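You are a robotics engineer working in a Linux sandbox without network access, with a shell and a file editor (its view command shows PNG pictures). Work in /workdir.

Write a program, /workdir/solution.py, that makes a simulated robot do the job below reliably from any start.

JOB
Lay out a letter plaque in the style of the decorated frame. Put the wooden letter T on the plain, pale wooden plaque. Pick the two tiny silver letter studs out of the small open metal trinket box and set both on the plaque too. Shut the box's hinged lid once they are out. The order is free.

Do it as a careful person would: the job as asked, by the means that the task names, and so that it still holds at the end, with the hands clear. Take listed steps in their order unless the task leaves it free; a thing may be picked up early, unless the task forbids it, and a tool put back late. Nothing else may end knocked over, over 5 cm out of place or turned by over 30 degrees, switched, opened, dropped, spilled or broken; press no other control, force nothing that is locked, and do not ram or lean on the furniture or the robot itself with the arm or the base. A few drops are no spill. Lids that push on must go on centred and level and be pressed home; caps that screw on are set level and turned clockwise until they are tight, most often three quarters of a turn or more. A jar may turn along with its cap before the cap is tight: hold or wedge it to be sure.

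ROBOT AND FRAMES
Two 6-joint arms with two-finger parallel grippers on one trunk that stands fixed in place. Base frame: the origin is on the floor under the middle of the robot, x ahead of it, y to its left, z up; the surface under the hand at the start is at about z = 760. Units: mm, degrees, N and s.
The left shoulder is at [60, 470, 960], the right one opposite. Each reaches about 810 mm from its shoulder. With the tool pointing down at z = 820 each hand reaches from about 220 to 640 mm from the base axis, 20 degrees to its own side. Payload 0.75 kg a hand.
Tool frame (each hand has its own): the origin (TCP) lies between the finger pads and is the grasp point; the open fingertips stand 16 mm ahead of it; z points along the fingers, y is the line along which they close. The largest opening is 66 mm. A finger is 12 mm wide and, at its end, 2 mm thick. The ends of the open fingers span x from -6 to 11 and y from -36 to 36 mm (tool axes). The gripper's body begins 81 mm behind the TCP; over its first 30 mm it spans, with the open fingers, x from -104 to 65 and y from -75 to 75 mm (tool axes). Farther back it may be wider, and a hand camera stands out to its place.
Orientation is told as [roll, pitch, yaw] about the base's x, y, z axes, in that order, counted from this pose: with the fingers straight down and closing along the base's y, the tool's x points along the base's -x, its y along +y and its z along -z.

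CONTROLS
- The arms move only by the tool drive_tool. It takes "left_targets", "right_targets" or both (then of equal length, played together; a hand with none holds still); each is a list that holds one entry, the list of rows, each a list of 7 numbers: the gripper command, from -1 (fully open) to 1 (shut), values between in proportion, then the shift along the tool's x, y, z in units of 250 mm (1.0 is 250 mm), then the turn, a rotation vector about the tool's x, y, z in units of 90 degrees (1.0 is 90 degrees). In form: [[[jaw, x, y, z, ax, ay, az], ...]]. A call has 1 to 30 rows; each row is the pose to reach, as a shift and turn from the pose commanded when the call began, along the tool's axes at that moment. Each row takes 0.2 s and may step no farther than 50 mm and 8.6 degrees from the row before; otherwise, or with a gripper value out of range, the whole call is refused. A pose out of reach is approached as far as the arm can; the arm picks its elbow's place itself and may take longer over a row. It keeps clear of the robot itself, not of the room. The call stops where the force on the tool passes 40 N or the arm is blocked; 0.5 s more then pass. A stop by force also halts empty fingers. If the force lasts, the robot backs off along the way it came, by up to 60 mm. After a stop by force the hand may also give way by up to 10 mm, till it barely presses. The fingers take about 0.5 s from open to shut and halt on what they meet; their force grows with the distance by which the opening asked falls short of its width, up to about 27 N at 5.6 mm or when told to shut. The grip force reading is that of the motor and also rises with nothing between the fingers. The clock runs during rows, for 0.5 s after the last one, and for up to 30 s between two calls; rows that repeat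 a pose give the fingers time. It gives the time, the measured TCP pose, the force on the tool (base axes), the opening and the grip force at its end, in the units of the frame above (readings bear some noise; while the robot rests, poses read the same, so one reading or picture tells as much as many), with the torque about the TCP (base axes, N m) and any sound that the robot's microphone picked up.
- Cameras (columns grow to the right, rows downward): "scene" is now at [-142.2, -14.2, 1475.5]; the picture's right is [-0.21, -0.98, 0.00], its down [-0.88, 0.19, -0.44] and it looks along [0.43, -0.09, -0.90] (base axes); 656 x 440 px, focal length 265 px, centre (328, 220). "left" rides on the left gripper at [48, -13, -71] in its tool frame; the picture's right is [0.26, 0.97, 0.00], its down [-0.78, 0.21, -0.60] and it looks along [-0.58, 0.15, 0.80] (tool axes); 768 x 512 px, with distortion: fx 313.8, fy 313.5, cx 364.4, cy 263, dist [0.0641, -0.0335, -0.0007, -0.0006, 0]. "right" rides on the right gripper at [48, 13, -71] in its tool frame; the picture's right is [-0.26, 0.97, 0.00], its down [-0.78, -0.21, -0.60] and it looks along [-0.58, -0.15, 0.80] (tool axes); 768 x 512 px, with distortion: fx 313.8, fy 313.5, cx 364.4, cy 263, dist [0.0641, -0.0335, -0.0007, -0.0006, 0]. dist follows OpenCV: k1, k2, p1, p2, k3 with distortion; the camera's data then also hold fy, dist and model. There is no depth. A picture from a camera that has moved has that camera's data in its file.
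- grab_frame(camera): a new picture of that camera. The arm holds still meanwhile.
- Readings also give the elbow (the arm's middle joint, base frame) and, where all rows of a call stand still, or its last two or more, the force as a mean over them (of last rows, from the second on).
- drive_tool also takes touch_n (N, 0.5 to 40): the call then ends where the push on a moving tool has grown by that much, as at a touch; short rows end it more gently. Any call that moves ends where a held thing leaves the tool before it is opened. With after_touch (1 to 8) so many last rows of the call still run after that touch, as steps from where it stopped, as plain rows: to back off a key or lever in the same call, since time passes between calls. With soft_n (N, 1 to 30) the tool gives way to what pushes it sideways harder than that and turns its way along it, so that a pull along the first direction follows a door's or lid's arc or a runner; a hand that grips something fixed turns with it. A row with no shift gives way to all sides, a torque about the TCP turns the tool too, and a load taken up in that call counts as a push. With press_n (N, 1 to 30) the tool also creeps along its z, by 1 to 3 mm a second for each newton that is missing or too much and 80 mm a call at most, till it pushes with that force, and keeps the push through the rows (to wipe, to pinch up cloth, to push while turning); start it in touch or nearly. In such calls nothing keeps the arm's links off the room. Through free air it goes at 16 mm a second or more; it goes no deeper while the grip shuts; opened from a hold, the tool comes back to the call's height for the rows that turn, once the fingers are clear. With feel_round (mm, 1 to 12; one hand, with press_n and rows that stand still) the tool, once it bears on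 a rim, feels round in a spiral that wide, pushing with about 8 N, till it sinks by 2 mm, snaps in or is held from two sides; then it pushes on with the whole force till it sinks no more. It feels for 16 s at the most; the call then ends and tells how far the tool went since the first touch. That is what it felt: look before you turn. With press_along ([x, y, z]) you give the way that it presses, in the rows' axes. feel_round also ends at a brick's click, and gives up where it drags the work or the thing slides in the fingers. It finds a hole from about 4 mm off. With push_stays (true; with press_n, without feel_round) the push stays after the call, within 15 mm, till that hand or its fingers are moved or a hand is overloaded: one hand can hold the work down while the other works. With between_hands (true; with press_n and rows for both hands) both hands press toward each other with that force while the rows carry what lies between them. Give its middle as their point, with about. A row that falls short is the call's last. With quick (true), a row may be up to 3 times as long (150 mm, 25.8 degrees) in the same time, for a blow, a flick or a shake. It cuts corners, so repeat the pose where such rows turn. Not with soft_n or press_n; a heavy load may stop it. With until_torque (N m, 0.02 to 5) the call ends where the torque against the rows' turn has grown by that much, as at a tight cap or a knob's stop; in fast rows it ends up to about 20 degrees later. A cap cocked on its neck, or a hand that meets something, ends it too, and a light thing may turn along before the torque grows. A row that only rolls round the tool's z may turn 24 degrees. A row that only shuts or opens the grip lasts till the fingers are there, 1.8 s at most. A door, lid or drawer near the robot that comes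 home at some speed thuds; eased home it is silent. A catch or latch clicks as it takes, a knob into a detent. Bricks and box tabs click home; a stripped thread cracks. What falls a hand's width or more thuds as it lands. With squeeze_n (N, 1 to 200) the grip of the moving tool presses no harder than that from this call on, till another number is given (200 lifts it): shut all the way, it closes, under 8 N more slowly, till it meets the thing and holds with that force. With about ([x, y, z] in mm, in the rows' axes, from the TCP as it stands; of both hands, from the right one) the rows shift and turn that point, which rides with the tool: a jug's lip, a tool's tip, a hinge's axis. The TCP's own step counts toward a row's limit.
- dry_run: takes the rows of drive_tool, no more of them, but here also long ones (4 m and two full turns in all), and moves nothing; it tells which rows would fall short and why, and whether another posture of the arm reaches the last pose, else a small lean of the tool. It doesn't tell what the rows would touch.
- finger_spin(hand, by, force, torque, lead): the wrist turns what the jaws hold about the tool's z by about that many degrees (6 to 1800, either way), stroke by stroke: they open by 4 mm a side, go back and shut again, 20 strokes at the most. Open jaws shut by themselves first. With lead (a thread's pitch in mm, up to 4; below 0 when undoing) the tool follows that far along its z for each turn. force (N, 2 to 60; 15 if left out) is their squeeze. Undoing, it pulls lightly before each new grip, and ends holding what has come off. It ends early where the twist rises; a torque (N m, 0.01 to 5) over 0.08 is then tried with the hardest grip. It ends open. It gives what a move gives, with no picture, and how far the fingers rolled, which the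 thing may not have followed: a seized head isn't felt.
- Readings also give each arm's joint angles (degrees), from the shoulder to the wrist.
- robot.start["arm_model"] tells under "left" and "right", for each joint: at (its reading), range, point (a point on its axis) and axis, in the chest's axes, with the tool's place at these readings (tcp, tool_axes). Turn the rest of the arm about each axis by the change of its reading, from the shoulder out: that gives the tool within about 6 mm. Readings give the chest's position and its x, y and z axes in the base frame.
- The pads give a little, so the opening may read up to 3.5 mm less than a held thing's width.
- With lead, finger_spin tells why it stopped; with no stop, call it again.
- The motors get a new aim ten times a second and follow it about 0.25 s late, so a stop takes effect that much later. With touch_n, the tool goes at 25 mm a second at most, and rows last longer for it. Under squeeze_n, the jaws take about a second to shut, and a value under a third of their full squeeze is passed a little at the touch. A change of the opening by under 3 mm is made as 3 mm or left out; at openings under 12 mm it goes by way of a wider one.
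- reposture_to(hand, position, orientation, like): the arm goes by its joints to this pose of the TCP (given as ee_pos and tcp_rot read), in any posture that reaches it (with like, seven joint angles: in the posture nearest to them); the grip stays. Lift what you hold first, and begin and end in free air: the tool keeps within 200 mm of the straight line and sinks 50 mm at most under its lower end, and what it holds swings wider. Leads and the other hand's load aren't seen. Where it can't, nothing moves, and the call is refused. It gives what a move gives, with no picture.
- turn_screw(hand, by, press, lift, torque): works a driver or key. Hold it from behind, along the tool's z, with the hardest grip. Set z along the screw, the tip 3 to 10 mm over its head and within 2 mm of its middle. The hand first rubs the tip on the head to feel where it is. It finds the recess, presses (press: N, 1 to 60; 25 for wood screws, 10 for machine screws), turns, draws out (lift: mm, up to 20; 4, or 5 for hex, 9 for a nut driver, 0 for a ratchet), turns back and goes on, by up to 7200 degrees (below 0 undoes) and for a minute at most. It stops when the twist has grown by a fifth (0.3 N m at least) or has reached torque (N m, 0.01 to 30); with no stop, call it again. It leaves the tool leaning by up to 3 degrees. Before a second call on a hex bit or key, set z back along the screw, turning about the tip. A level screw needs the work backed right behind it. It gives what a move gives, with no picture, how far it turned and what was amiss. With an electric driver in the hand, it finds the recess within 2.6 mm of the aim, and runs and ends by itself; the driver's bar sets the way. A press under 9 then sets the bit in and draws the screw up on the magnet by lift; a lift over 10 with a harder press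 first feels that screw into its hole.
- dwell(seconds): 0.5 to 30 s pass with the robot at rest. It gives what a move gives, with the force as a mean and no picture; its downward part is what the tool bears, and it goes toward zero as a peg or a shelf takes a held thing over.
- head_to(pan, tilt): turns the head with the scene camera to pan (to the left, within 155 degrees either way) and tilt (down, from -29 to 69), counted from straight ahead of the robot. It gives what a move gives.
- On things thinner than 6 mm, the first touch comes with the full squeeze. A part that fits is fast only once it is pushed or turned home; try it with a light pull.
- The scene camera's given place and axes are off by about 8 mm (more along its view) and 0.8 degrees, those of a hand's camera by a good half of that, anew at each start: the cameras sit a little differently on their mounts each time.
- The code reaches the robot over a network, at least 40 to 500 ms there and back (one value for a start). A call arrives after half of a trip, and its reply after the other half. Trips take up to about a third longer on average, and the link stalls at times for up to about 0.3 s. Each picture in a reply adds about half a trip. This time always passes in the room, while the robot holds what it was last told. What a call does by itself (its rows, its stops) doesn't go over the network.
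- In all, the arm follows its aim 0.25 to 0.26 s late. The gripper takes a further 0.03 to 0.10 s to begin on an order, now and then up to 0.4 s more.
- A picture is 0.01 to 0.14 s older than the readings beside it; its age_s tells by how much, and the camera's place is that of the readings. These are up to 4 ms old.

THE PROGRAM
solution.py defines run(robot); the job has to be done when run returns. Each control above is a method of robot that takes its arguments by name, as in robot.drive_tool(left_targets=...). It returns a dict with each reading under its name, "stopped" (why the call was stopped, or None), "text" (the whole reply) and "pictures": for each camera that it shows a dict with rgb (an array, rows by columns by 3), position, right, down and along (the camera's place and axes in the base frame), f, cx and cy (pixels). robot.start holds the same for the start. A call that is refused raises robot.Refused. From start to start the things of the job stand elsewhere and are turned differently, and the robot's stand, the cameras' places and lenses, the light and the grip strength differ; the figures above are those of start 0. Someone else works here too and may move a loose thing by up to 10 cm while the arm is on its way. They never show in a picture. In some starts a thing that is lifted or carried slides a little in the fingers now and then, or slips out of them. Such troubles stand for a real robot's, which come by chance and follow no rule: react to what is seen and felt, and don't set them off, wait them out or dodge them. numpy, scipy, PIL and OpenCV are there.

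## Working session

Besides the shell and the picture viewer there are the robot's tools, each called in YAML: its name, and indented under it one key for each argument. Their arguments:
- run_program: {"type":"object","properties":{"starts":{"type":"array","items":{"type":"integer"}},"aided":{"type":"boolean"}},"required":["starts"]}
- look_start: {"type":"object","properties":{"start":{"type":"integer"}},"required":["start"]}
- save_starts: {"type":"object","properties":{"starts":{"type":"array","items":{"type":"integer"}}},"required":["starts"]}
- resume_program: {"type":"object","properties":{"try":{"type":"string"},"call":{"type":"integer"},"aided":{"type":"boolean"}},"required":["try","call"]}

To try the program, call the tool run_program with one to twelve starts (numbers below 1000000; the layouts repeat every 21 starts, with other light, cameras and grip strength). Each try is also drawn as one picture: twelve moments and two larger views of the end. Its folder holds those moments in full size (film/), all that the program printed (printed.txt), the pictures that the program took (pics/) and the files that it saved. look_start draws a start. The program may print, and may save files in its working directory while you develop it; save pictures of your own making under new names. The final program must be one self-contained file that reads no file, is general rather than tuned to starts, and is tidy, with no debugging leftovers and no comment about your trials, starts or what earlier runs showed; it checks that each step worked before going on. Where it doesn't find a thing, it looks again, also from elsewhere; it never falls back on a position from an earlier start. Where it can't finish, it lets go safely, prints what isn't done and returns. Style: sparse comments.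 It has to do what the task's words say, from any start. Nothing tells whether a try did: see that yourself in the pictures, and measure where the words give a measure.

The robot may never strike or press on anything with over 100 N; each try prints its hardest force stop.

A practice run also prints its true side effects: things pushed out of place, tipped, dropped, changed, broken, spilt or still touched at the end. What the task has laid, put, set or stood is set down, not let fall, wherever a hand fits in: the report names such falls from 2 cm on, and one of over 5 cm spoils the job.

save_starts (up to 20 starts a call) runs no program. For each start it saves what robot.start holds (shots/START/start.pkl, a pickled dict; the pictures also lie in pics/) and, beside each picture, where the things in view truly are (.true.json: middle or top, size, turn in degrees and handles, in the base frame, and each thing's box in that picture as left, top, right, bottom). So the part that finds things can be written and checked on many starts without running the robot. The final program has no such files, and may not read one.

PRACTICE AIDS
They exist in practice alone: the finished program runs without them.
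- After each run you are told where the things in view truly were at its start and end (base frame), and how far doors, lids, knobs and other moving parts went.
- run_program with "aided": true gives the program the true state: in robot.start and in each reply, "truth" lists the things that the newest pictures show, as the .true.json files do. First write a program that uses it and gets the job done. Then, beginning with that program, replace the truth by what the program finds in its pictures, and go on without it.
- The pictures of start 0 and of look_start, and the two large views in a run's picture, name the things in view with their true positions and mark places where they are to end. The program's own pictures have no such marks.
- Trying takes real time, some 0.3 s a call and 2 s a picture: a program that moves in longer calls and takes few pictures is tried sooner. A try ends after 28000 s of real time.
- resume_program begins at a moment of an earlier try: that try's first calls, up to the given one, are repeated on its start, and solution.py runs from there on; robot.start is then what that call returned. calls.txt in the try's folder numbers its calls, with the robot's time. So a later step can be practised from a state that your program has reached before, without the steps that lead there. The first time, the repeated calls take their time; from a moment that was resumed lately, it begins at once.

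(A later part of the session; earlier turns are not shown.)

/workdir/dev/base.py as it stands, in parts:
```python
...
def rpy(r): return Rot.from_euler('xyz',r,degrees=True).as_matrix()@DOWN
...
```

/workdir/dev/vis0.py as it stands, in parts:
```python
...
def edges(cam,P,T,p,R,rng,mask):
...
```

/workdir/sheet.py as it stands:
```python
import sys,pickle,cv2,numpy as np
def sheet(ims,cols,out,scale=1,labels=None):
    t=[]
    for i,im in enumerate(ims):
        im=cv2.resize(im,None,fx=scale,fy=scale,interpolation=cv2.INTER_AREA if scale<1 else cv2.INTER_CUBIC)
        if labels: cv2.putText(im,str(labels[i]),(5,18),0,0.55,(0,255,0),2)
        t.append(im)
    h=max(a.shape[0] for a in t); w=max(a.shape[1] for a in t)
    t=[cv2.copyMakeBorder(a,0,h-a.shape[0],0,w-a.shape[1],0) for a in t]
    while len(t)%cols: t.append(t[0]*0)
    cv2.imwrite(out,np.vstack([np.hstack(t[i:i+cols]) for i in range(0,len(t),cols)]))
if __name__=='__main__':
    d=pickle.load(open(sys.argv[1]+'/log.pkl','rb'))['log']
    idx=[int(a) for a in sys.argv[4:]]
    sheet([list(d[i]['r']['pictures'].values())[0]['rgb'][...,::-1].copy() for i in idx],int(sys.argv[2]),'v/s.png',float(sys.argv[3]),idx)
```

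run_program:
  starts: [0,1,12,15,8,3]
  aided: true

```text
start 0: the program ran to its end; ended at 57 s after 37 calls; force stops 0; side effects: none; picture: runs/005_start0/film.png
truly, at the start (base frame, mm): wooden letter T middle [307.0, 171.0, 764.0], turned -89.0 degrees; wooden plaque middle [370.0, 35.0, 766.0], turned 41.0 degrees; letter stud middle [386.0, -86.0, 771.0], turned -90.0 degrees; letter stud middle [378.0, -111.0, 771.0], turned -90.0 degrees; trinket box lid middle [409.0, -55.0, 816.0], turned to 105.0 degrees (shut 0.0, open 105.0); hole press lever middle [516.0, -360.0, 895.0], turned to -0.0 degrees (shut 0.0, open 30.0); hole press pin middle [565.0, -360.0, 830.0], slid to -0.0 (shut 0.0, open 22.0); chipboard scrap middle [482.0, -279.0, 761.0], turned -20.0 degrees; hole press middle [553.0, -360.0, 810.0], turned -90.0 degrees; self-adhesive rose middle [570.0, -230.0, 766.0], turned -16.0 degrees; waxed backing card middle [580.0, -207.0, 760.0], turned -98.0 degrees; chipboard scrap middle [490.0, -151.0, 761.0], turned -65.0 degrees; self-adhesive rose middle [590.0, -185.0, 766.0], turned -53.0 degrees; trinket box middle [390.0, -100.0, 770.0], turned -90.0 degrees; chipboard scrap middle [681.0, -264.0, 761.0], turned -130.0 degrees; chipboard tag middle [710.0, -370.0, 761.0], turned -93.0 degrees
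truly, at the end (base frame, mm): wooden letter T middle [307.0, 171.0, 764.0], turned -89.0 degrees; wooden plaque middle [370.0, 35.0, 766.0], turned 41.0 degrees; letter stud middle [386.0, -86.0, 771.0], turned -90.0 degrees; letter stud middle [378.0, -111.0, 771.0], turned -90.0 degrees; trinket box lid middle [409.0, -55.0, 816.0], turned to 105.0 degrees (shut 0.0, open 105.0); trinket box middle [390.0, -100.0, 770.0], turned -90.0 degrees; chipboard scrap middle [490.0, -151.0, 761.0], turned -65.0 degrees; pink craft mat middle [608.0, 50.0, 761.0], turned -103.0 degrees; sequin pot lid middle [643.0, 2.0, 778.0], turned -90.0 degrees; sequin pot middle [643.0, 2.0, 769.0], turned -90.0 degrees; rubber stamp middle [500.0, 490.0, 774.0], turned -90.0 degrees; ink pad middle [540.0, 380.0, 768.0], turned -90.0 degrees; steel ruler middle [672.0, -3.0, 763.0], turned -103.0 degrees; chipboard scrap middle [551.0, 289.0, 761.0], turned -105.0 degrees; self-adhesive rose middle [590.0, -185.0, 766.0], turned -53.0 degrees; waxed backing card middle [580.0, -207.0, 760.0], turned -98.0 degrees
truly, parts that move: trinket box lid turns from 0 (shut) to 105 (open) degrees: 105 at the start, 105 to 105 on the way, 105 at the end; hole press lever turns from 0 (shut) to 30 (open) degrees: -0 at the start, -0 to -0 on the way, -0 at the end; hole press pin slides from 0 (shut) to 22 (open) mm: -0 at the start, -0 to -0 on the way, -0 at the end; embosser crank turns from 0 (shut) to 720 (open) degrees: 0 at the start, 0 to 0 on the way, 0 at the end; embosser bed slides from 0 (shut) to 120 (open) mm: 0 at the start, 0 to 0 on the way, 0 at the end; roller yoke slides from 0 (shut) to 3 (open) mm: -0 at the start, -0 to -0 on the way, -0 at the end; embosser roller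 turns from 0 (shut) to 360 (open) degrees: -0 at the start, -0 to -0 on the way, -0 at the end; middle desk drawer slides from 0 (shut) to 320 (open) mm: 0 at the start, 0 to 0 on the way, 0 at the end

start 1: the program ran to its end; ended at 59 s after 37 calls; force stops 0; side effects: none; picture: runs/005_start1/film.png
truly, at the start (base frame, mm): wooden letter T middle [451.0, 223.0, 764.0], turned 140.0 degrees; wooden plaque middle [440.0, -68.0, 766.0], turned -131.0 degrees; letter stud middle [486.0, -186.0, 771.0], turned -90.0 degrees; letter stud middle [478.0, -211.0, 771.0], turned -90.0 degrees; trinket box lid middle [509.0, -155.0, 816.0], turned to 105.0 degrees (shut 0.0, open 105.0); trinket box middle [490.0, -200.0, 770.0], turned -90.0 degrees; hole press lever middle [616.0, -460.0, 895.0], turned to -0.0 degrees (shut 0.0, open 30.0); chipboard scrap middle [590.0, -251.0, 761.0], turned -65.0 degrees; chipboard scrap middle [582.0, -380.0, 761.0], turned -20.0 degrees; hole press pin middle [665.0, -460.0, 830.0], slid to -0.0 (shut 0.0, open 22.0); self-adhesive rose middle [670.0, -330.0, 766.0], turned -16.0 degrees; middle desk drawer middle [481.0, -50.0, 653.0], slid to 0.0 (shut 0.0, open 320.0); waxed backing card middle [680.0, -308.0, 760.0], turned -98.0 degrees; self-adhesive rose middle [690.0, -285.0, 766.0], turned -53.0 degrees; hole press middle [652.0, -460.0, 810.0], turned -90.0 degrees; chipboard scrap middle [651.0, 189.0, 761.0], turned -105.0 degrees
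truly, at the end (base frame, mm): wooden letter T middle [451.0, 223.0, 764.0], turned 140.0 degrees; wooden plaque middle [440.0, -68.0, 766.0], turned -131.0 degrees; letter stud middle [486.0, -186.0, 771.0], turned -90.0 degrees; trinket box lid middle [509.0, -155.0, 816.0], turned to 105.0 degrees (shut 0.0, open 105.0); trinket box middle [490.0, -200.0, 770.0], turned -90.0 degrees; middle desk drawer middle [481.0, -50.0, 653.0], slid to 0.0 (shut 0.0, open 320.0); chipboard scrap middle [590.0, -251.0, 761.0], turned -65.0 degrees; pink craft mat middle [708.0, -50.0, 761.0], turned -103.0 degrees; sequin pot lid middle [743.0, -99.0, 778.0], turned -90.0 degrees; sequin pot middle [743.0, -99.0, 769.0], turned -90.0 degrees; chipboard scrap middle [651.0, 189.0, 761.0], turned -105.0 degrees; self-adhesive rose middle [690.0, -285.0, 766.0], turned -53.0 degrees; steel ruler middle [772.0, -103.0, 763.0], turned -103.0 degrees; waxed backing card middle [680.0, -308.0, 760.0], turned -98.0 degrees; chipboard scrap middle [582.0, -380.0, 761.0], turned -20.0 degrees; self-adhesive rose middle [670.0, -330.0, 766.0], turned -16.0 degrees
truly, parts that move: trinket box lid turns from 0 (shut) to 105 (open) degrees: 105 at the start, 105 to 105 on the way, 105 at the end; hole press lever turns from 0 (shut) to 30 (open) degrees: -0 at the start, -0 to -0 on the way, -0 at the end; hole press pin slides from 0 (shut) to 22 (open) mm: -0 at the start, -0 to -0 on the way, -0 at the end; middle desk drawer slides from 0 (shut) to 320 (open) mm: 0 at the start, 0 to 0 on the way, 0 at the end; right desk drawer slides from 0 (shut) to 320 (open) mm: 0 at the start, 0 to 0 on the way, 0 at the end; left desk drawer slides from 0 (shut) to 320 (open) mm: 0 at the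 start, 0 to 0 on the way, 0 at the end

start 12: the program ran to its end; ended at 66 s after 37 calls; force stops 0; side effects: none; picture: runs/005_start12/film.png
truly, at the start (base frame, mm): wooden letter T middle [491.0, 198.0, 764.0], turned 162.0 degrees; wooden plaque middle [349.0, 147.0, 766.0], turned 99.0 degrees; letter stud middle [436.0, -86.0, 771.0], turned -90.0 degrees; letter stud middle [428.0, -111.0, 771.0], turned -90.0 degrees; trinket box lid middle [459.0, -55.0, 816.0], turned to 105.0 degrees (shut 0.0, open 105.0); chipboard scrap middle [601.0, 289.0, 761.0], turned -105.0 degrees; middle desk drawer middle [431.0, 50.0, 653.0], slid to 0.0 (shut 0.0, open 320.0); trinket box middle [440.0, -100.0, 770.0], turned -90.0 degrees; ink pad middle [590.0, 380.0, 768.0], turned -90.0 degrees; pink craft mat middle [658.0, 50.0, 761.0], turned -103.0 degrees; hole press lever middle [566.0, -360.0, 895.0], turned to -0.0 degrees (shut 0.0, open 30.0); chipboard scrap middle [666.0, 303.0, 761.0], turned -40.0 degrees; chipboard scrap middle [540.0, -151.0, 761.0], turned -65.0 degrees; chipboard scrap middle [532.0, -280.0, 761.0], turned -20.0 degrees; sequin pot lid middle [693.0, 2.0, 778.0], turned -90.0 degrees; rubber stamp middle [550.0, 490.0, 774.0], turned -90.0 degrees
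truly, at the end (base frame, mm): wooden letter T middle [494.0, 147.0, 764.0], turned 162.0 degrees; wooden plaque middle [349.0, 147.0, 766.0], turned 99.0 degrees; letter stud middle [436.0, -86.0, 771.0], turned -90.0 degrees; letter stud middle [428.0, -111.0, 771.0], turned -90.0 degrees; trinket box lid middle [459.0, -55.0, 816.0], turned to 105.0 degrees (shut 0.0, open 105.0); middle desk drawer middle [431.0, 50.0, 653.0], slid to 0.0 (shut 0.0, open 320.0); trinket box middle [440.0, -100.0, 770.0], turned -90.0 degrees; chipboard scrap middle [601.0, 289.0, 761.0], turned -105.0 degrees; rubber stamp middle [550.0, 490.0, 774.0], turned -90.0 degrees; ink pad middle [590.0, 380.0, 768.0], turned -90.0 degrees; pink craft mat middle [658.0, 50.0, 761.0], turned -103.0 degrees; rubber stamp middle [605.0, 490.0, 774.0], turned -85.0 degrees; chipboard scrap middle [666.0, 303.0, 761.0], turned -40.0 degrees; sequin pot lid middle [693.0, 2.0, 778.0], turned -90.0 degrees; left desk drawer middle [432.0, 600.0, 653.0], slid to 0.0 (shut 0.0, open 320.0); steel ruler middle [722.0, -3.0, 763.0], turned -103.0 degrees
truly, parts that move: trinket box lid turns from 0 (shut) to 105 (open) degrees: 105 at the start, 105 to 105 on the way, 105 at the end; middle desk drawer slides from 0 (shut) to 320 (open) mm: 0 at the start, 0 to 0 on the way, 0 at the end; hole press lever turns from 0 (shut) to 30 (open) degrees: -0 at the start, -0 to -0 on the way, -0 at the end; hole press pin slides from 0 (shut) to 22 (open) mm: -0 at the start, -0 to -0 on the way, -0 at the end; right desk drawer slides from 0 (shut) to 320 (open) mm: 0 at the start, 0 to 0 on the way, 0 at the end; embosser bed slides from 0 (shut) to 120 (open) mm: 0 at the start, 0 to 0 on the way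, 0 at the end; left desk drawer slides from 0 (shut) to 320 (open) mm: 0 at the start, 0 to 0 on the way, 0 at the end; embosser crank turns from 0 (shut) to 720 (open) degrees: 0 at the start, 0 to 0 on the way, 0 at the end

start 15: the program ran to its end; ended at 53 s after 37 calls; force stops 0; side effects: none; picture: runs/005_start15/film.png
truly, at the start (base frame, mm): wooden letter T middle [378.0, 199.0, 764.0], turned -63.0 degrees; wooden plaque middle [294.0, -77.0, 766.0], turned 116.0 degrees; letter stud middle [386.0, -186.0, 771.0], turned -90.0 degrees; letter stud middle [378.0, -211.0, 771.0], turned -90.0 degrees; trinket box lid middle [409.0, -155.0, 816.0], turned to 105.0 degrees (shut 0.0, open 105.0); hole press lever middle [516.0, -460.0, 895.0], turned to -0.0 degrees (shut 0.0, open 30.0); hole press pin middle [565.0, -460.0, 830.0], slid to -0.0 (shut 0.0, open 22.0); chipboard scrap middle [482.0, -379.0, 761.0], turned -20.0 degrees; hole press middle [553.0, -460.0, 810.0], turned -90.0 degrees; self-adhesive rose middle [570.0, -330.0, 766.0], turned -16.0 degrees; chipboard scrap middle [490.0, -251.0, 761.0], turned -65.0 degrees; waxed backing card middle [580.0, -307.0, 760.0], turned -98.0 degrees; self-adhesive rose middle [590.0, -285.0, 766.0], turned -53.0 degrees; trinket box middle [390.0, -200.0, 770.0], turned -90.0 degrees; chipboard scrap middle [681.0, -364.0, 761.0], turned -130.0 degrees; pencil box lid middle [727.0, -248.0, 806.0], turned to -0.0 degrees (shut 0.0, open 100.0)
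truly, at the end (base frame, mm): wooden letter T middle [378.0, 199.0, 764.0], turned -63.0 degrees; wooden plaque middle [294.0, -77.0, 766.0], turned 116.0 degrees; letter stud middle [386.0, -186.0, 771.0], turned -90.0 degrees; letter stud middle [378.0, -211.0, 771.0], turned -90.0 degrees; trinket box lid middle [409.0, -155.0, 816.0], turned to 105.0 degrees (shut 0.0, open 105.0); trinket box middle [390.0, -200.0, 770.0], turned -90.0 degrees; middle desk drawer middle [381.0, -50.0, 653.0], slid to 0.0 (shut 0.0, open 320.0); chipboard scrap middle [490.0, -251.0, 761.0], turned -65.0 degrees; pink craft mat middle [608.0, -50.0, 761.0], turned -103.0 degrees; sequin pot lid middle [643.0, -98.0, 778.0], turned -90.0 degrees; sequin pot middle [643.0, -98.0, 769.0], turned -90.0 degrees; chipboard scrap middle [551.0, 189.0, 761.0], turned -105.0 degrees; chipboard scrap middle [482.0, -379.0, 761.0], turned -20.0 degrees; self-adhesive rose middle [590.0, -285.0, 766.0], turned -53.0 degrees; waxed backing card middle [580.0, -307.0, 760.0], turned -98.0 degrees; self-adhesive rose middle [570.0, -330.0, 766.0], turned -16.0 degrees
truly, parts that move: trinket box lid turns from 0 (shut) to 105 (open) degrees: 105 at the start, 105 to 105 on the way, 105 at the end; hole press lever turns from 0 (shut) to 30 (open) degrees: -0 at the start, -0 to -0 on the way, -0 at the end; hole press pin slides from 0 (shut) to 22 (open) mm: -0 at the start, -0 to -0 on the way, -0 at the end; pencil box lid turns from 0 (shut) to 100 (open) degrees: -0 at the start, -0 to -0 on the way, -0 at the end; embosser crank turns from 0 (shut) to 720 (open) degrees: 0 at the start, 0 to 0 on the way, 0 at the end; left desk drawer slides from 0 (shut) to 320 (open) mm: 0 at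 the start, 0 to 0 on the way, 0 at the end; right desk drawer slides from 0 (shut) to 320 (open) mm: 0 at the start, 0 to 0 on the way, 0 at the end; embosser bed slides from 0 (shut) to 120 (open) mm: 0 at the start, 0 to 0 on the way, 0 at the end

start 8: the program ran to its end; ended at 65 s after 37 calls; force stops 0; side effects: none; picture: runs/005_start8/film.png
truly, at the start (base frame, mm): wooden letter T middle [476.0, 221.0, 764.0], turned -82.0 degrees; wooden plaque middle [444.0, 57.0, 766.0], turned -134.0 degrees; letter stud middle [478.0, -111.0, 771.0], turned -90.0 degrees; trinket box lid middle [509.0, -55.0, 816.0], turned to 105.0 degrees (shut 0.0, open 105.0); trinket box middle [490.0, -100.0, 770.0], turned -90.0 degrees; hole press lever middle [616.0, -360.0, 895.0], turned to -0.0 degrees (shut 0.0, open 30.0); chipboard scrap middle [590.0, -151.0, 761.0], turned -65.0 degrees; chipboard scrap middle [582.0, -280.0, 761.0], turned -20.0 degrees; hole press pin middle [665.0, -360.0, 830.0], slid to -0.0 (shut 0.0, open 22.0); self-adhesive rose middle [670.0, -230.0, 766.0], turned -16.0 degrees; waxed backing card middle [680.0, -208.0, 760.0], turned -98.0 degrees; self-adhesive rose middle [690.0, -185.0, 766.0], turned -53.0 degrees; hole press middle [652.0, -360.0, 810.0], turned -90.0 degrees; middle desk drawer middle [481.0, 50.0, 653.0], slid to 0.0 (shut 0.0, open 320.0)
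truly, at the end (base frame, mm): wooden letter T middle [476.0, 221.0, 764.0], turned -82.0 degrees; wooden plaque middle [444.0, 57.0, 766.0], turned -134.0 degrees; trinket box lid middle [509.0, -55.0, 816.0], turned to 105.0 degrees (shut 0.0, open 105.0); trinket box middle [490.0, -100.0, 770.0], turned -90.0 degrees; middle desk drawer middle [481.0, 50.0, 653.0], slid to 0.0 (shut 0.0, open 320.0); chipboard scrap middle [590.0, -151.0, 761.0], turned -65.0 degrees; pink craft mat middle [708.0, 50.0, 761.0], turned -103.0 degrees; sequin pot lid middle [743.0, 1.0, 778.0], turned -90.0 degrees; sequin pot middle [743.0, 1.0, 769.0], turned -90.0 degrees; chipboard scrap middle [651.0, 289.0, 761.0], turned -105.0 degrees; steel ruler middle [772.0, -3.0, 763.0], turned -103.0 degrees; self-adhesive rose middle [690.0, -185.0, 766.0], turned -53.0 degrees; rubber stamp middle [600.0, 490.0, 774.0], turned -90.0 degrees; waxed backing card middle [680.0, -208.0, 760.0], turned -98.0 degrees; decorated letter frame middle [822.0, 47.0, 830.0], turned -84.0 degrees; ink pad middle [640.0, 380.0, 768.0], turned -90.0 degrees
truly, parts that move: trinket box lid turns from 0 (shut) to 105 (open) degrees: 105 at the start, 105 to 105 on the way, 105 at the end; hole press lever turns from 0 (shut) to 30 (open) degrees: -0 at the start, -0 to -0 on the way, -0 at the end; hole press pin slides from 0 (shut) to 22 (open) mm: -0 at the start, -0 to -0 on the way, -0 at the end; middle desk drawer slides from 0 (shut) to 320 (open) mm: 0 at the start, 0 to 0 on the way, 0 at the end; embosser crank turns from 0 (shut) to 720 (open) degrees: 0 at the start, 0 to 0 on the way, 0 at the end; right desk drawer slides from 0 (shut) to 320 (open) mm: 0 at the start, 0 to 0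 on the way, 0 at the end; left desk drawer slides from 0 (shut) to 320 (open) mm: 0 at the start, 0 to 0 on the way, 0 at the end

start 3: the program ran to its end; ended at 68 s after 37 calls; force stops 0; side effects: none; picture: runs/005_start3/film.png
truly, at the start (base frame, mm): wooden letter T middle [359.0, 224.0, 764.0], turned 130.0 degrees; wooden plaque middle [339.0, 87.0, 766.0], turned 53.0 degrees; letter stud middle [436.0, -36.0, 771.0], turned -90.0 degrees; letter stud middle [428.0, -61.0, 771.0], turned -90.0 degrees; trinket box lid middle [459.0, -5.0, 816.0], turned to 105.0 degrees (shut 0.0, open 105.0); trinket box middle [440.0, -50.0, 770.0], turned -90.0 degrees; hole press lever middle [566.0, -310.0, 895.0], turned to -0.0 degrees (shut 0.0, open 30.0); chipboard scrap middle [540.0, -101.0, 761.0], turned -65.0 degrees; chipboard scrap middle [532.0, -230.0, 761.0], turned -20.0 degrees; self-adhesive rose middle [620.0, -180.0, 766.0], turned -16.0 degrees; hole press pin middle [615.0, -310.0, 830.0], slid to -0.0 (shut 0.0, open 22.0); waxed backing card middle [630.0, -158.0, 760.0], turned -98.0 degrees; self-adhesive rose middle [640.0, -135.0, 766.0], turned -53.0 degrees; chipboard scrap middle [601.0, 339.0, 761.0], turned -105.0 degrees; hole press middle [602.0, -310.0, 810.0], turned -90.0 degrees; ink pad middle [590.0, 430.0, 768.0], turned -90.0 degrees
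truly, at the end (base frame, mm): wooden letter T middle [359.0, 224.0, 764.0], turned 130.0 degrees; wooden plaque middle [339.0, 87.0, 766.0], turned 53.0 degrees; letter stud middle [436.0, -36.0, 771.0], turned -90.0 degrees; trinket box lid middle [459.0, -5.0, 816.0], turned to 105.0 degrees (shut 0.0, open 105.0); trinket box middle [440.0, -50.0, 770.0], turned -90.0 degrees; middle desk drawer middle [431.0, 100.0, 653.0], slid to 0.0 (shut 0.0, open 320.0); chipboard scrap middle [540.0, -101.0, 761.0], turned -65.0 degrees; pink craft mat middle [658.0, 100.0, 761.0], turned -103.0 degrees; rubber stamp middle [550.0, 540.0, 774.0], turned -90.0 degrees; ink pad middle [590.0, 430.0, 768.0], turned -90.0 degrees; sequin pot lid middle [693.0, 52.0, 778.0], turned -90.0 degrees; chipboard scrap middle [601.0, 339.0, 761.0], turned -105.0 degrees; rubber stamp middle [605.0, 540.0, 774.0], turned -85.0 degrees; self-adhesive rose middle [640.0, -135.0, 766.0], turned -53.0 degrees; waxed backing card middle [630.0, -158.0, 760.0], turned -98.0 degrees; steel ruler middle [722.0, 47.0, 763.0], turned -103.0 degrees
truly, parts that move: trinket box lid turns from 0 (shut) to 105 (open) degrees: 105 at the start, 105 to 105 on the way, 105 at the end; hole press lever turns from 0 (shut) to 30 (open) degrees: -0 at the start, -0 to -0 on the way, -0 at the end; hole press pin slides from 0 (shut) to 22 (open) mm: -0 at the start, -0 to -0 on the way, -0 at the end; embosser crank turns from 0 (shut) to 720 (open) degrees: 0 at the start, 0 to 0 on the way, 0 at the end; right desk drawer slides from 0 (shut) to 320 (open) mm: 0 at the start, 0 to 0 on the way, 0 at the end; embosser bed slides from 0 (shut) to 120 (open) mm: 0 at the start, 0 to 0 on the way,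 0 at the end; middle desk drawer slides from 0 (shut) to 320 (open) mm: 0 at the start, 0 to 0 on the way, 0 at the end; embosser roller turns from 0 (shut) to 360 (open) degrees: -0 at the start, -0 to -0 on the way, -0 at the end
```

```bash
cd /workdir
cat > dev/kin.py <<'E'
import numpy as np
from scipy.spatial.transform import Rotation as Rot
class Kin:
    def __init__(s,start,side):
        m=start['arm_model'][side]; j=[0,1,3,4,5,6]; s.j=j
        C=np.array(start['chest axes']).T; o=np.array(start['chest position'])
        s.at=np.array(m['at'])[j]; s.pt=np.array(m['point'])[j]@C.T+o; s.ax=np.array(m['axis'])[j]@C.T
        s.ax/=np.linalg.norm(s.ax,axis=1,keepdims=True)
        s.p=C@m['tcp']+o; s.R=Rot.from_matrix(C@np.array(m['tool_axes']).T).as_matrix()
    def fk(s,q):
        R=np.eye(3);t=np.zeros(3);ax=[];pt=[]
        for a,p,D in zip(s.ax,s.pt,Rot.from_rotvec(s.ax*(q-s.at)[:,None],degrees=True).as_matrix()):
            ax.append(R@a);pt.append(R@p+t); t=t+R@(p-D@p);R=R@D
        p=R@s.p+t; ax=np.array(ax)
        return p,R@s.R,np.r_[np.radians(np.cross(ax,p-np.array(pt))).T,ax.T]
    def ik(s,p,R,q):
        q=q.copy()
        for _ in range(30):
            a,B,J=s.fk(q); e=np.r_[p-a,Rot.from_matrix(R@B.T).as_rotvec(degrees=True)]
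            if abs(e).max()<1e-3: break
            d=np.linalg.solve(J.T@J+1e-3*np.eye(6),J.T@e); q+=d*min(1,20/abs(d).max())
        return q
E
cat > a4.py <<'E'
import sys; sys.path.insert(0,'dev')
from vis0 import *
from kin import *
np.set_printoptions(suppress=True,precision=2,linewidth=200)
for s in (0,12,8):
    D=pickle.load(open(f'runs/005_start{s}/log.pkl','rb')); st=D['start']
    for k in('left','right'):
        K=Kin(st,k); prev=np.array(st[k+'_joint angles'])[K.j]
        print(s,k)
        for side,cp,cR,r,tag in D['mov']:
            if side!=k: continue
            q=np.array(r[k+'_joint angles'])[K.j]; p=np.array(r[k+'_ee_pos']); R=rpy(r[k+'_tcp_rot'])
            qm=K.ik(p,R,q); qc=K.ik(cp,cR,q)
            print('  fk',round(np.linalg.norm(K.fk(q)[0]-p),1),'dq',(qm-prev).round().astype(int),'lag',qc-qm,'e',(p-cp).round(1)); prev=qm
E
python3 a4.py
```

```text
0 left
  fk 0.3 dq [-43 -46  50   1  -4 -43] lag [ 0.93 -0.68  0.19 -0.89  0.15  0.95] e [ 2.2  0.5 -1.9]
  fk 0.4 dq [ 40  25 -16  -1  -9   0] lag [ 0.11  0.91 -0.48 -0.21  0.12 -0.13] e [-1.3  1.7  3.5]
  fk 0.3 dq [  0   7   8   0 -16   0] lag [ 0.18  0.98  0.   -0.22  0.18  0.1 ] e [ 1.7 -1.2  6.4]
  fk 0.2 dq [ 0  6  3  0 -9  0] lag [ 0.08  0.72  0.3  -0.25  0.14  0.05] e [ 2.6 -3.3  5.9]
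  fk 0.6 dq [ 2 -1 -6  0 10 91] lag [ 0.22 -1.23 -0.29 -0.12  0.1   0.58] e [-1.2  3.4 -9.6]
  fk 0.3 dq [  -4   -1    1    0    0 -183] lag [-0.25 -1.05  0.19 -0.13  0.16 -0.38] e [-1.4 -1.5 -6.2]
  fk 0.6 dq [  6  19 -51   0  32  86] lag [ 0.22  0.55 -0.17  0.02 -0.08  0.32] e [1.1 2.  4.1]
  fk 0.3 dq [  0   2   8   0 -10   0] lag [ 0.13  0.67  0.24  0.06 -0.21  0.22] e [1.6 0.  7.3]
  fk 0.3 dq [ 1  3 -5  0  2 81] lag [ 0.11  0.86 -0.76  0.06  0.5   0.2 ] e [0.6 1.3 4.1]
  fk 0.4 dq [  -3    0    0    0    0 -163] lag [-0.18 -0.04 -0.   -0.08  0.16 -0.37] e [-1.2 -1.6 -0.4]
  fk 0.5 dq [-42 -60  59   1   1  87] lag [ 0.56 -0.23 -0.39 -0.83  0.57  1.18] e [ 0.5 -0.6 -3. ]
0 right
  fk 0.3 dq [-11 -37  30   0   6 -11] lag [-0.42 -0.58  0.48 -0.18  0.24 -0.4 ] e [2.9 3.1 0. ]
  fk 0.4 dq [ 35  45 -47  -1   1 -31] lag [ 0.16  0.87 -0.83  0.41  0.31 -0.29] e [ 0.4 -3.7  3. ]
  fk 0.8 dq [  0   4   7   0 -11   0] lag [-0.06  0.46  0.69  0.39 -0.38 -0.28] e [2.4 1.4 7.3]
  fk 0.4 dq [ 2  2 -2  0  1 89] lag [ 0.06  0.57 -0.58  0.69  0.25 -0.04] e [ 1.2 -2.9  2. ]
  fk 0.5 dq [  -3    2   -3    0    1 -163] lag [-0.14  0.25  0.05  0.41 -0.17 -0.16] e [ 0.  -0.2  2.4]
  fk 0.5 dq [ 12  11 -31   0  11  97] lag [ 0.11  0.37 -0.57  0.33  0.3   0.22] e [ 1.5 -1.8  0.6]
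  fk 0.7 dq [ 0  6 -2  0  1  0] lag [-0.01  0.15 -0.18  0.64  0.    0.15] e [ 1.5 -1.5  0.5]
  fk 0.7 dq [ 1  1  1  0 -5 76] lag [ 0.11 -1.04  0.39  0.5  -0.15  0.38] e [ 2.5 -1.4 -8.5]
12 left
  fk 0.3 dq [-32 -40  35   1   5 -32] lag [ 0.33 -0.26 -0.02 -0.49  0.38  0.5 ] e [ 1.4 -0.6 -1.2]
  fk 0.6 dq [ 20  49 -51   0   2 -19] lag [ 0.47  0.54 -0.49 -0.44  0.19  0.22] e [0.2 2.9 2.1]
  fk 0.4 dq [  0   4   9   0 -14   0] lag [ 0.33  0.47  0.57 -0.4  -0.49  0.17] e [2.5 0.3 6.9]
  fk 0.3 dq [ 0  4  3  0 -7  0] lag [ 0.31  0.54  0.7  -0.44 -0.6   0.31] e [ 3.5 -0.6  8. ]
  fk 0.4 dq [ 2  0 -6  0  8 92] lag [ 0.21 -1.01 -0.62 -0.18  0.5   0.58] e [ -1.9   2.8 -12. ]
  fk 0.4 dq [  -3    0   -2    0    1 -183] lag [-0.07 -0.09 -0.41 -0.36  0.13 -0.06] e [-2.4 -0.7 -2.8]
  fk 0.2 dq [ 17 -22  19   0   4  97] lag [ 0.21 -1.05 -0.04  0.03  0.39  0.31] e [ 2.   0.2 -7.9]
  fk 0.5 dq [ 0  2  6  0 -9  0] lag [ 0.14  0.73  0.45  0.09 -0.58  0.11] e [1.7 0.  7.5]
  fk 0.4 dq [ 2  2 -3  0  1 82] lag [ 0.15  0.55 -0.17  0.27 -0.03 -0.05] e [1.2 1.7 3.3]
  fk 0.6 dq [  -4    0    0    0    0 -164] lag [-0.18  0.61 -0.21  0.16 -0.02 -0.24] e [-1.  -0.1  3.6]
  fk 0.3 dq [-35 -39  25   1  15  94] lag [ 0.35 -0.6  -0.   -0.55  0.41  0.83] e [ 1.9 -0.8 -2.6]
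12 right
  fk 0.4 dq [-38 -26  35   1  -9 -38] lag [-0.07 -0.91  0.41 -0.41 -0.43 -0.11] e [ 0.8  1.9 -1.8]
  fk 0.2 dq [ 32  54 -61   0   7 -35] lag [ 0.21  0.43 -0.18 -0.13 -0.2  -0.29] e [-0.  -2.   2.9]
  fk 0.5 dq [  0   2   9   0 -12   0] lag [ 0.19  0.45  0.69 -0.15 -0.55 -0.08] e [2.1 0.3 7.6]
  fk 0.2 dq [ 2  2 -2  0  1 89] lag [ 0.08  0.5  -0.41  0.09 -0.05 -0.04] e [-0.3 -1.8  2.5]
  fk 0.3 dq [  -3    2   -4    0    2 -163] lag [-0.17  0.28  0.    0.09 -0.17 -0.39] e [-1.1  0.7  2.6]
  fk 0.8 dq [ 22   7 -19   0 -20 107] lag [ 0.1  -0.14  0.46  0.05 -0.61  0.45] e [ 1.  -1.   0.5]
  fk 0.8 dq [0 4 0 0 0 0] lag [ 0.1   0.12  0.26  0.24 -0.42 -0.03] e [ 1.5 -1.1  2.4]
  fk 0.8 dq [ 1  1  0  0 -4 76] lag [ 0.02  0.02  0.63  0.58 -0.77 -0.12] e [ 1.6 -0.9  3.3]
8 left
  fk 0.5 dq [-39 -34  42   1  -9 -39] lag [-0.01 -0.83  0.38 -0.64 -0.13  0.08] e [ 1.5 -2.6 -1.6]
  fk 0.4 dq [ 18  43 -42   0  -2 -21] lag [ 0.53  0.57 -1.1  -0.47  0.86  0.31] e [-0.2  3.3 -1. ]
  fk 0.3 dq [  0   5   8   0 -14   0] lag [ 0.34  0.68  0.06 -0.52  0.29  0.35] e [ 2.6 -0.2  5.9]
  fk 0.9 dq [ 0  4  3  0 -7  0] lag [ 0.22  0.7   0.07 -0.54  0.17  0.3 ] e [ 2.4 -1.1  6.1]
  fk 0.5 dq [ 2  0 -7  0  9 92] lag [ 0.24 -1.65 -0.22 -0.49 -0.01  0.45] e [ -3.1   2.5 -14.9]
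  fk 0.3 dq [  -3    0   -2    0    1 -183] lag [-0.19 -0.77 -0.16 -0.31 -0.24 -0.27] e [-3.8 -0.9 -7.3]
  fk 0.5 dq [ 17  10 -37   0  25  97] lag [ 0.17  0.41 -0.23 -0.04 -0.38  0.16] e [-0.4  2.5  2.7]
  fk 0.4 dq [  0   1   9   0 -10   0] lag [ 0.01  0.92 -0.3  -0.04  0.17 -0.08] e [ 0.1 -0.2  7.3]
  fk 0.4 dq [ 1  4 -7  0  3 81] lag [ 0.23  0.05  0.24 -0.24 -0.13  0.54] e [1.4 0.6 1.7]
  fk 0.5 dq [  -3    1   -1    0    1 -162] lag [-0.21 -0.2   0.57 -0.01 -0.47 -0.11] e [-1.3 -1.7  1. ]
  fk 0.4 dq [-34 -68  75   1  -7  95] lag [ 0.28 -0.6   0.03 -0.69  0.7   0.79] e [ 2.9 -1.8 -2.4]
8 right
  fk 0.5 dq [-30 -33  35   0  -2 -30] lag [ 0.17 -0.69  0.32 -0.32  0.33  0.12] e [ 3.1  1.  -1.3]
  fk 0.2 dq [ 28  62 -76   0  10 -38] lag [ 0.12  0.37  0.2  -0.05 -0.14 -0.33] e [ 0.7 -0.7  4.7]
  fk 0.8 dq [ 0  4  6  0 -6  0] lag [-0.01 -0.13  1.45 -0.   -1.1  -0.21] e [1.3 1.2 6.3]
  fk 0.7 dq [ 2  1 -2  0  1 88] lag [ 0.2   0.34 -0.08 -0.14  0.01  0.51] e [ 1.  -1.   2.9]
  fk 0.4 dq [  -2    2   -4    0    1 -162] lag [-0.17  0.21  0.33  0.21 -0.48 -0.17] e [-0.8  0.5  3.8]
  fk 0.3 dq [ 14  -3   1   0 -19  99] lag [ 0.11 -1.44 -0.58 -0.05 -0.08  0.22] e [ -0.4  -2.3 -19.9]
  fk 0.5 dq [ 0  2  0  0 -1  0] lag [ 0.13  1.17 -0.68  0.19  0.11  0.16] e [ 1.  -2.1  8.8]
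  fk 0.6 dq [ 1  2 -2  0 -3 76] lag [ 0.12 -0.08  0.57  0.31 -0.4   0.04] e [ 2.2 -0.8  2.3]
```

```bash
cd /workdir; cat > dev/vis1.py <<'E'
import numpy as np, cv2, pickle
from scipy.ndimage import map_coordinates
from scipy.optimize import least_squares
from scipy.spatial.transform import Rotation

UP = np.array([0., 0., 1.])
DOWN = np.diag([-1., 1., -1.])
TABLE = 760.
def turn(v): return Rotation.from_rotvec(v, degrees=True).as_matrix()
def rotvec(R): return Rotation.from_matrix(R).as_rotvec(degrees=True)
def rpy(r): return Rotation.from_euler('xyz', r, degrees=True).as_matrix() @ DOWN
def unit(v): return v / (np.linalg.norm(v, axis=-1, keepdims=True) + 1e-12)

class Shape:
    def __init__(self, name, corners, height, step):
        self.name, self.corners, self.height = name, np.array(corners, float), height
        pts, along = [], []
        for a, b in zip(self.corners, np.roll(self.corners, -1, 0)):
            length = np.linalg.norm(b - a)
            for t in np.linspace(1.8, length - 1.8, max(2, round(length / step))):
                pts.append([*(a + unit(b - a) * t), 0.]); along.append([*unit(b - a), 0.])
        self.points, self.along = np.array(pts), np.array(along)
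        self.out = np.cross(self.along, UP)
        self.radius = np.linalg.norm(self.corners, axis=1).max()
    def at(self, pose, base=TABLE):
        R = turn(UP * pose[2])
        return self.points @ R.T + [pose[0], pose[1], base + self.height], self.along @ R.T, self.out @ R.T

PLAQUE = Shape('plaque', [(60, 42.5), (-60, 42.5), (-60, -42.5), (60, -42.5)], 12., 4.)
LETTER = Shape('letter', [(25, 35), (-25, 35), (-25, 20), (-8, 20), (-8, -35), (8, -35), (8, 20), (25, 20)], 8., 2.5)
BOX = Shape('box', [(38 * np.cos(a), 38 * np.sin(a)) for a in np.radians(np.arange(22.5, 360, 45))], 20., 2.5)
PLAQUE.period, LETTER.period, BOX.period = 180, 360, 45

class View:
    def __init__(self, pic):
        self.rgb = np.asarray(pic['rgb'])
        self.p = np.array(pic['position'], float)
        self.R = Rotation.from_matrix(np.stack([pic['right'], pic['down'], pic['along']], 1)).as_matrix()
        self.f = np.array([pic['f'], pic.get('fy', pic['f'])]); self.c = np.array([pic['cx'], pic['cy']])
        self.dist = np.array(pic['dist'] if pic.get('dist') is not None else np.zeros(5))
        soft = cv2.GaussianBlur(self.rgb.astype(np.float32), (0, 0), .7) + 4
        self.red = soft[..., 0]
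        self.pale = (soft[..., 1] + .7 * soft[..., 2]) / soft[..., 0]
        self.free = np.ones(self.red.shape, np.float32)
    def project(self, X, pose=None):
        p, R = pose or (self.p, self.R)
        q = (X - p) @ R
        z = np.maximum(q[..., 2], 1.)
        x, y = q[..., 0] / z, q[..., 1] / z
        r2 = np.minimum(x * x + y * y, 2.6)
        k1, k2, p1, p2, k3 = self.dist
        k = 1 + r2 * (k1 + r2 * (k2 + r2 * k3))
        return np.stack([x * k + 2 * p1 * x * y + p2 * (r2 + 2 * x * x), y * k + p1 * (r2 + 2 * y * y) + 2 * p2 * x * y], -1) * self.f + self.c
    def sample(self, img, uv, outside=0.):
        return map_coordinates(img, [uv[..., 1], uv[..., 0]], order=1, cval=outside)
    def flat(self, img, centre, z, half, res):
        g = np.arange(-round(half / res), round(half / res) + 1) * res
        X = np.stack(np.broadcast_arrays(centre[0] + g[None, :], centre[1] + g[:, None], z), -1)
        uv = self.project(X).astype(np.float32)
        return cv2.remap(img, uv[..., 0], uv[..., 1], cv2.INTER_LINEAR), g
    def edges(self, img, X, along, out, reach, least, pose=None):
        u = self.project(X, pose)
        t = unit(self.project(X + .5 * along, pose) - u)
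        n = t[:, ::-1] * [1, -1]
        n *= np.sign(((self.project(X + .5 * out, pose) - u) * n).sum(1))[:, None]
        s = np.arange(-reach - 1, reach + 1.01, .5)
        uv = u[:, None] + n[:, None] * s[None, :, None]
        v = sum(self.sample(img, uv + k * t[:, None]) for k in (-1.5, 0, 1.5)) / 3
        free = self.sample(self.free, uv) > .99
        drop = (v[:, :-4] - v[:, 4:]) * (free[:, :-4] & free[:, 4:])
        k = (drop * (1 - .3 * (s[2:-2] / reach) ** 2)).argmax(1)
        j, i = np.clip(k, 1, drop.shape[1] - 2), np.arange(len(u))
        a, b, c = drop[i, j - 1], drop[i, j], drop[i, j + 1]
        off = s[2:-2][j] + .5 * np.clip(.5 * (a - c) / np.minimum(a - 2 * b + c, -1e-9), -1, 1)
        mid = len(s) // 2
        seen = free[:, mid - 3] & free[:, mid + 3]
        return u + n * off[:, None], n, seen & (b > least) & (j == k), seen

TIP = 16.2
def finger_edges(width):
    X, along, out = [], [], []
    for s in (-1, 1):
        a, b = np.array([7.5, s * (width / 2 + .3), TIP]), np.array([-2.4, s * (width / 2 + .3), TIP])
        for p, d, ts, o in ((b, a - b, np.linspace(.15, .85, 12), (0, 0, 1)),
                            (a + [0, 2 * s, 0], np.array([.24, .335 * s, -1]), np.linspace(2, 24, 14), (1, s, 0)),
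                            (b, np.array([-.33, .09 * s, -1]), np.linspace(2, 34, 14), (-1, 0, 0))):
            X += [p + t * d for t in ts]; along += [unit(d)] * len(ts); out += [o] * len(ts)
    return np.array(X), np.array(along), np.array(out, float)

def fit_mount(view, mount, width):
    X, along, out = finger_edges(width)
    pose = lambda x: (mount[0] + x[:3], turn(x[3:]) @ mount[1])
    x = np.zeros(6)
    for reach in (30, 20, 12, 6, 3, 3):
        e, n, ok, _ = view.edges(-view.red, X, along, out, reach, 20, pose(x))
        res = lambda x: np.r_[((view.project(X[ok], pose(x)) - e[ok]) * n[ok]).sum(1), x * [.1, .1, .1, 2, 2, 2]]
        r = least_squares(res, x, loss='cauchy', f_scale=max(.5, reach / 6)); x = r.x
    return pose(x), (abs(r.fun[:-6]) < 1).sum() / len(X), x

def finger_mask(view, mount, width):
    free = np.ones(view.red.shape, np.uint8)
    for s in (-1, 1):
        y = width / 2
        cut = lambda z, x0, x1, y0, y1: [(x, s * (y + t), z) for x in (x0, x1) for t in (y0, y1)]
        tip, mid, root = cut(TIP, -2.4, 7.5, 0, 2.3), cut(-18, -14, 15.8, 3, 14), cut(-45, -23, 23, 5, 26)
        for part in (tip + mid, mid + root, cut(-28, -17, 18, 4, 24) + root + cut(-45, -20, 20, 5, 50)):
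            hull = cv2.convexHull(view.project(np.array(part, float), mount).astype(np.int32))
            cv2.fillConvexPoly(free, hull, 0)
    free[:3] = free[-3:] = free[:, :3] = free[:, -3:] = 0
    return cv2.erode(free, np.ones((7, 7))).astype(np.float32)

def candidates(view, shape, centre, half, count=4, res=2.):
    z = TABLE + shape.height
    pale, g = view.flat(view.pale, centre, z, half + shape.radius, res)
    free = cv2.erode((view.flat(view.free, centre, z, half + shape.radius, res)[0] > .99).astype(np.uint8), np.ones((3, 3)))
    gx, gy = (cv2.Sobel(pale, cv2.CV_32F, i, 1 - i, scale=.125) * free for i in (1, 0))
    size = np.hypot(gx, gy) + .03
    gx, gy = (cv2.GaussianBlur(a / size, (0, 0), 1.2) for a in (gx, gy))
    r = int(shape.radius / res) + 2
    yaws = np.arange(0, shape.period, 7.5)
    scores = []
    for yaw in yaws:
        X, _, out = shape.at((0, 0, yaw))
        at = tuple(np.round(X[:, 1::-1] / res).astype(int).T + r)
        score = 0
        for grad, k in ((gx, 0), (gy, 1)):
            kernel = np.zeros((2 * r + 1, 2 * r + 1), np.float32)
            np.add.at(kernel, at, -out[:, k] / len(X))
            score = score + cv2.filter2D(grad, -1, kernel, borderType=cv2.BORDER_CONSTANT)
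        scores.append(score)
    scores = np.array(scores) * (np.hypot(g[:, None], g[None, :]) < half)
    found = []
    for _ in range(count):
        k, i, j = np.unravel_index(scores.argmax(), scores.shape)
        found.append((np.array([centre[0] + g[j], centre[1] + g[i], yaws[k]]), scores[k, i, j]))
        near = abs((yaws - yaws[k] + shape.period / 2) % shape.period - shape.period / 2) < 25
        scores[near, max(i - 5, 0):i + 6, max(j - 5, 0):j + 6] = 0
    return found

def refine(view, shape, pose, pivot, spread, reaches=(16, 10, 6, 4, 3)):
    def camera(x):
        D = turn([x[3], x[4], 0.])
        return pivot + UP * x[5] + D @ (view.p - pivot), D @ view.R
    x = np.r_[pose, 0, 0, 0]
    for reach in reaches:
        e, n, ok, seen = view.edges(view.pale, *shape.at(x), reach, .05, camera(x))
        if ok.sum() < 12: return None
        res = lambda x: np.r_[((view.project(shape.at(x)[0][ok], camera(x)) - e[ok]) * n[ok]).sum(1), 1.5 * x[3:] / spread, (x[:3] - pose) * .02]
        r = least_squares(res, x, loss='soft_l1' if reach > 6 else 'cauchy', f_scale=max(.7, reach / 6), max_nfev=15); x = r.x
    good = (abs(r.fun[:-6]) < 1.).sum()
    return dict(x=x, cam=camera(x), match=good / max(seen.sum(), 1), seen=seen.mean(), jac=r.jac)
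E
cat > a5.py <<'E'
import sys,time; sys.path.insert(0,'dev')
from vis1 import *
from kin import Kin
from sheet import sheet
np.set_printoptions(suppress=True,precision=1,linewidth=200)
NM={'T':(LETTER,'wooden letter T',0),'plaque':(PLAQUE,'wooden plaque',0),'box':(BOX,'trinket box',22.5)}
OUT=[];ims=[];lab=[]
for s in (0,1,12,15,8,3):
    D=pickle.load(open(f'runs/005_start{s}/log.pkl','rb')); st=D['start']
    M={}
    for k in('left','right'):
        v=View(st['pictures'][k]); R=rpy(st[k+'_tcp_rot']); M[k],q,x=fit_mount(v,(R.T@(v.p-st[k+'_ee_pos']),R.T@v.R),66); print(s,k,'mount',q,x)
    for e in D['log'][1:]:
        k=e['side']; sh,nm,dy=NM[e['tag']]; v=View(e['r']['pictures'][k]); tcp=np.array(e['arm'][k+'_ee_pos']); R=rpy(e['arm'][k+'_tcp_rot'])
        v.p,v.R=tcp+R@M[k][0],R@M[k][1]; v.free=finger_mask(v,M[k],66)
        t=[t for t in e['r']['truth']+st['truth'] if t['name']==nm][0]; tp=np.array([*t['centre'][:2],t['yaw']+dy])
        t0=time.time(); C=candidates(v,sh,tp,110); F=[f for f in [refine(v,sh,c,tcp,np.array([5,5,6.])) for c,_ in C] if f]
        f=max(F,key=lambda f:f['match']*f['seen']**.5); x=f['x']
        dyaw=(tp[2]-x[2]+sh.period/2)%sh.period-sh.period/2; Z=turn(UP*dyaw)
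        Re=Z@turn([x[3],x[4],0]); pe=Z@(tcp+UP*x[5]-[x[0],x[1],0])+[tp[0],tp[1],0]-tcp
        print(' ',k[0],e['tag'][:3],tcp.round(),round(e['arm'][k+'_tcp_rot'][2]),'m %.2f s %.2f'%(f['match'],f['seen']),'dp',pe,'dr',rotvec(Re),[round(g['match'],1) .item() for g in F])
        OUT.append(dict(s=s,k=k,tag=e['tag'],tcp=tcp,R=R,pe=pe,Re=Re,q=np.array(e['arm'][k+'_joint angles']),f=f))
        im=v.rgb[...,::-1].copy(); im[cv2.morphologyEx(v.free,cv2.MORPH_GRADIENT,np.ones((3,3)))>0]=255
        for u in v.project(sh.at(x)[0],f['cam']): cv2.circle(im,tuple(np.round(u).astype(int).tolist()),1,(0,255,0),-1)
        if f['match']<.8 or f['seen']<.6: ims.append(im); lab.append((s,k,e['tag'],round(f['match'],2).item()))
pickle.dump(OUT,open('v/err.pkl','wb'))
sheet(ims[:12],3,'v/s.png',.66,lab)
E
time python3 a5.py
```

```text
0 left mount 1.0 [ 0.5  0.3  1.   0.1 -0.2 -0.3]
0 right mount 0.7 [-7.9 -8.5  3.9 -0.6 -0.2 -2.9]
  l T [294. 182. 968.] -40 m 0.95 s 1.00 dp [-4.9 -6.5  0.8] dr [-2.5  2.9  4.2] [0.9, 0.5, 0.5]
  l T [297. 179. 880.] -40 m 0.98 s 1.00 dp [-2.9 -3.8  1.9] dr [-2.7  2.9  5.1] [1.0, 0.4, 0.5, 0.2]
  l T [298. 177. 830.] -40 m 0.95 s 1.00 dp [-2.4 -3.2  2.1] dr [-2.4  2.5  5.6] [0.9, 0.4, 0.5, 0.5]
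  l T [296. 163. 864.] 50 m 0.92 s 1.00 dp [-4.2 -1.8  1.2] dr [-3.8  2.3  5. ] [0.9, 0.4, 0.5, 0.5]
  l T [315. 181. 868.] -130 m 0.88 s 1.00 dp [-2.8 -4.3  0.5] dr [-2.6  2.3  5.1] [0.9, 0.4, 0.4, 0.5]
  l pla [362.  48. 970.] -50 m 0.97 s 1.00 dp [-6.9 -1.3  3.3] dr [-3.2  2.6  3. ] [1.0, 1.0, 1.0, 0.4]
  l pla [362.  46. 913.] -50 m 0.97 s 1.00 dp [-5.8 -0.2  3.7] dr [-3.5  2.6  3.5] [1.0, 1.0, 0.5, 0.5]
  l pla [358.  29. 910.] 30 m 0.95 s 1.00 dp [-5.8  1.2  4.2] dr [-4.3  2.8  3.3] [1.0, 1.0, 0.7, 0.4]
  l pla [378.  45. 906.] -130 m 1.00 s 0.88 dp [-4.9 -0.9  3.3] dr [-3.4  2.3  3.4] [1.0, 1.0, 1.0, 0.4]
  r box [ 384. -118.  973.] 67 m 0.85 s 1.00 dp [  3.8 -24.9  -8.3] dr [-0.5 -5.4  3. ] [0.8, 0.9, 0.8, 0.3]
  r box [ 386. -112.  907.] 67 m 0.90 s 1.00 dp [  4.4 -14.2  -7.4] dr [-1.7 -5.3  4.4] [0.9, 0.9, 0.3, 0.2]
  r box [377. -98. 902.] -20 m 0.85 s 1.00 dp [11.4 -1.  -1.7] dr [-6.6 -1.4  4.9] [0.9, 0.6, 0.2, 0.1]
  r box [ 402. -110.  902.] 140 m 0.95 s 1.00 dp [-1.4 -8.3 -2.2] dr [-4.8 -8.3  3.5] [0.7, 0.9, 0.6, 0.4]
  r pla [363.  21. 967.] 55 m 1.00 s 0.68 dp [-4.1 -5.7 -6.2] dr [-5.5 -7.5  1.1] [1.0, 0.4, 1.0, 0.5]
  r pla [363.  21. 916.] 55 m 1.00 s 0.76 dp [-2.2 -4.1 -4.3] dr [-6.  -7.5  1.6] [1.0, 1.0, 0.4, 0.7]
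  r pla [358.  39. 908.] -20 m 0.94 s 0.76 dp [ 4.5 -2.3 -6.6] dr [-5.6 -5.1  2.2] [0.9, 0.3, 0.6, 0.3]
1 left mount 1.0 [ 4.8  0.1 -2.6 -0.1  0.  -0.4]
1 right mount 0.8375 [ 2.8  0.5 -0.8 -0.  -0.1 -0.1]
  l T [440. 234. 967.] -39 m 0.97 s 1.00 dp [ 3.7 -8.8 -2.1] dr [ 1.3  0.7 -1.2] [1.0, 0.5, 0.4]
  l T [443. 232. 884.] -40 m 0.97 s 1.00 dp [ 0.  -3.6 -1.1] dr [ 0.2 -0.1 -1.1] [1.0, 0.5, 0.4, 0.4]
  l T [443. 232. 834.] -40 m 0.96 s 1.00 dp [-1.  -2.6 -1.2] dr [ 0.  -0.7 -1.1] [1.0, 0.5, 0.4, 0.2]
  l T [438. 214. 861.] 50 m 0.98 s 1.00 dp [-1.3 -3.7 -2.7] dr [ 0.1 -0.7 -1. ] [1.0, 0.5, 0.4, 0.4]
  l T [448. 224. 866.] 144 m 0.93 s 1.00 dp [-1.8 -5.7 -6.1] dr [ 0.8 -0.1 -1.4] [0.9, 0.5, 0.4]Traceback (most recent call last):
  File "/workdir/a5.py", line 18, in <module>
    f=max(F,key=lambda f:f['match']*f['seen']**.5); x=f['x']
ValueError: max() iterable argument is empty

real	0m5.977s
user	0m5.968s
sys	0m0.164s
```

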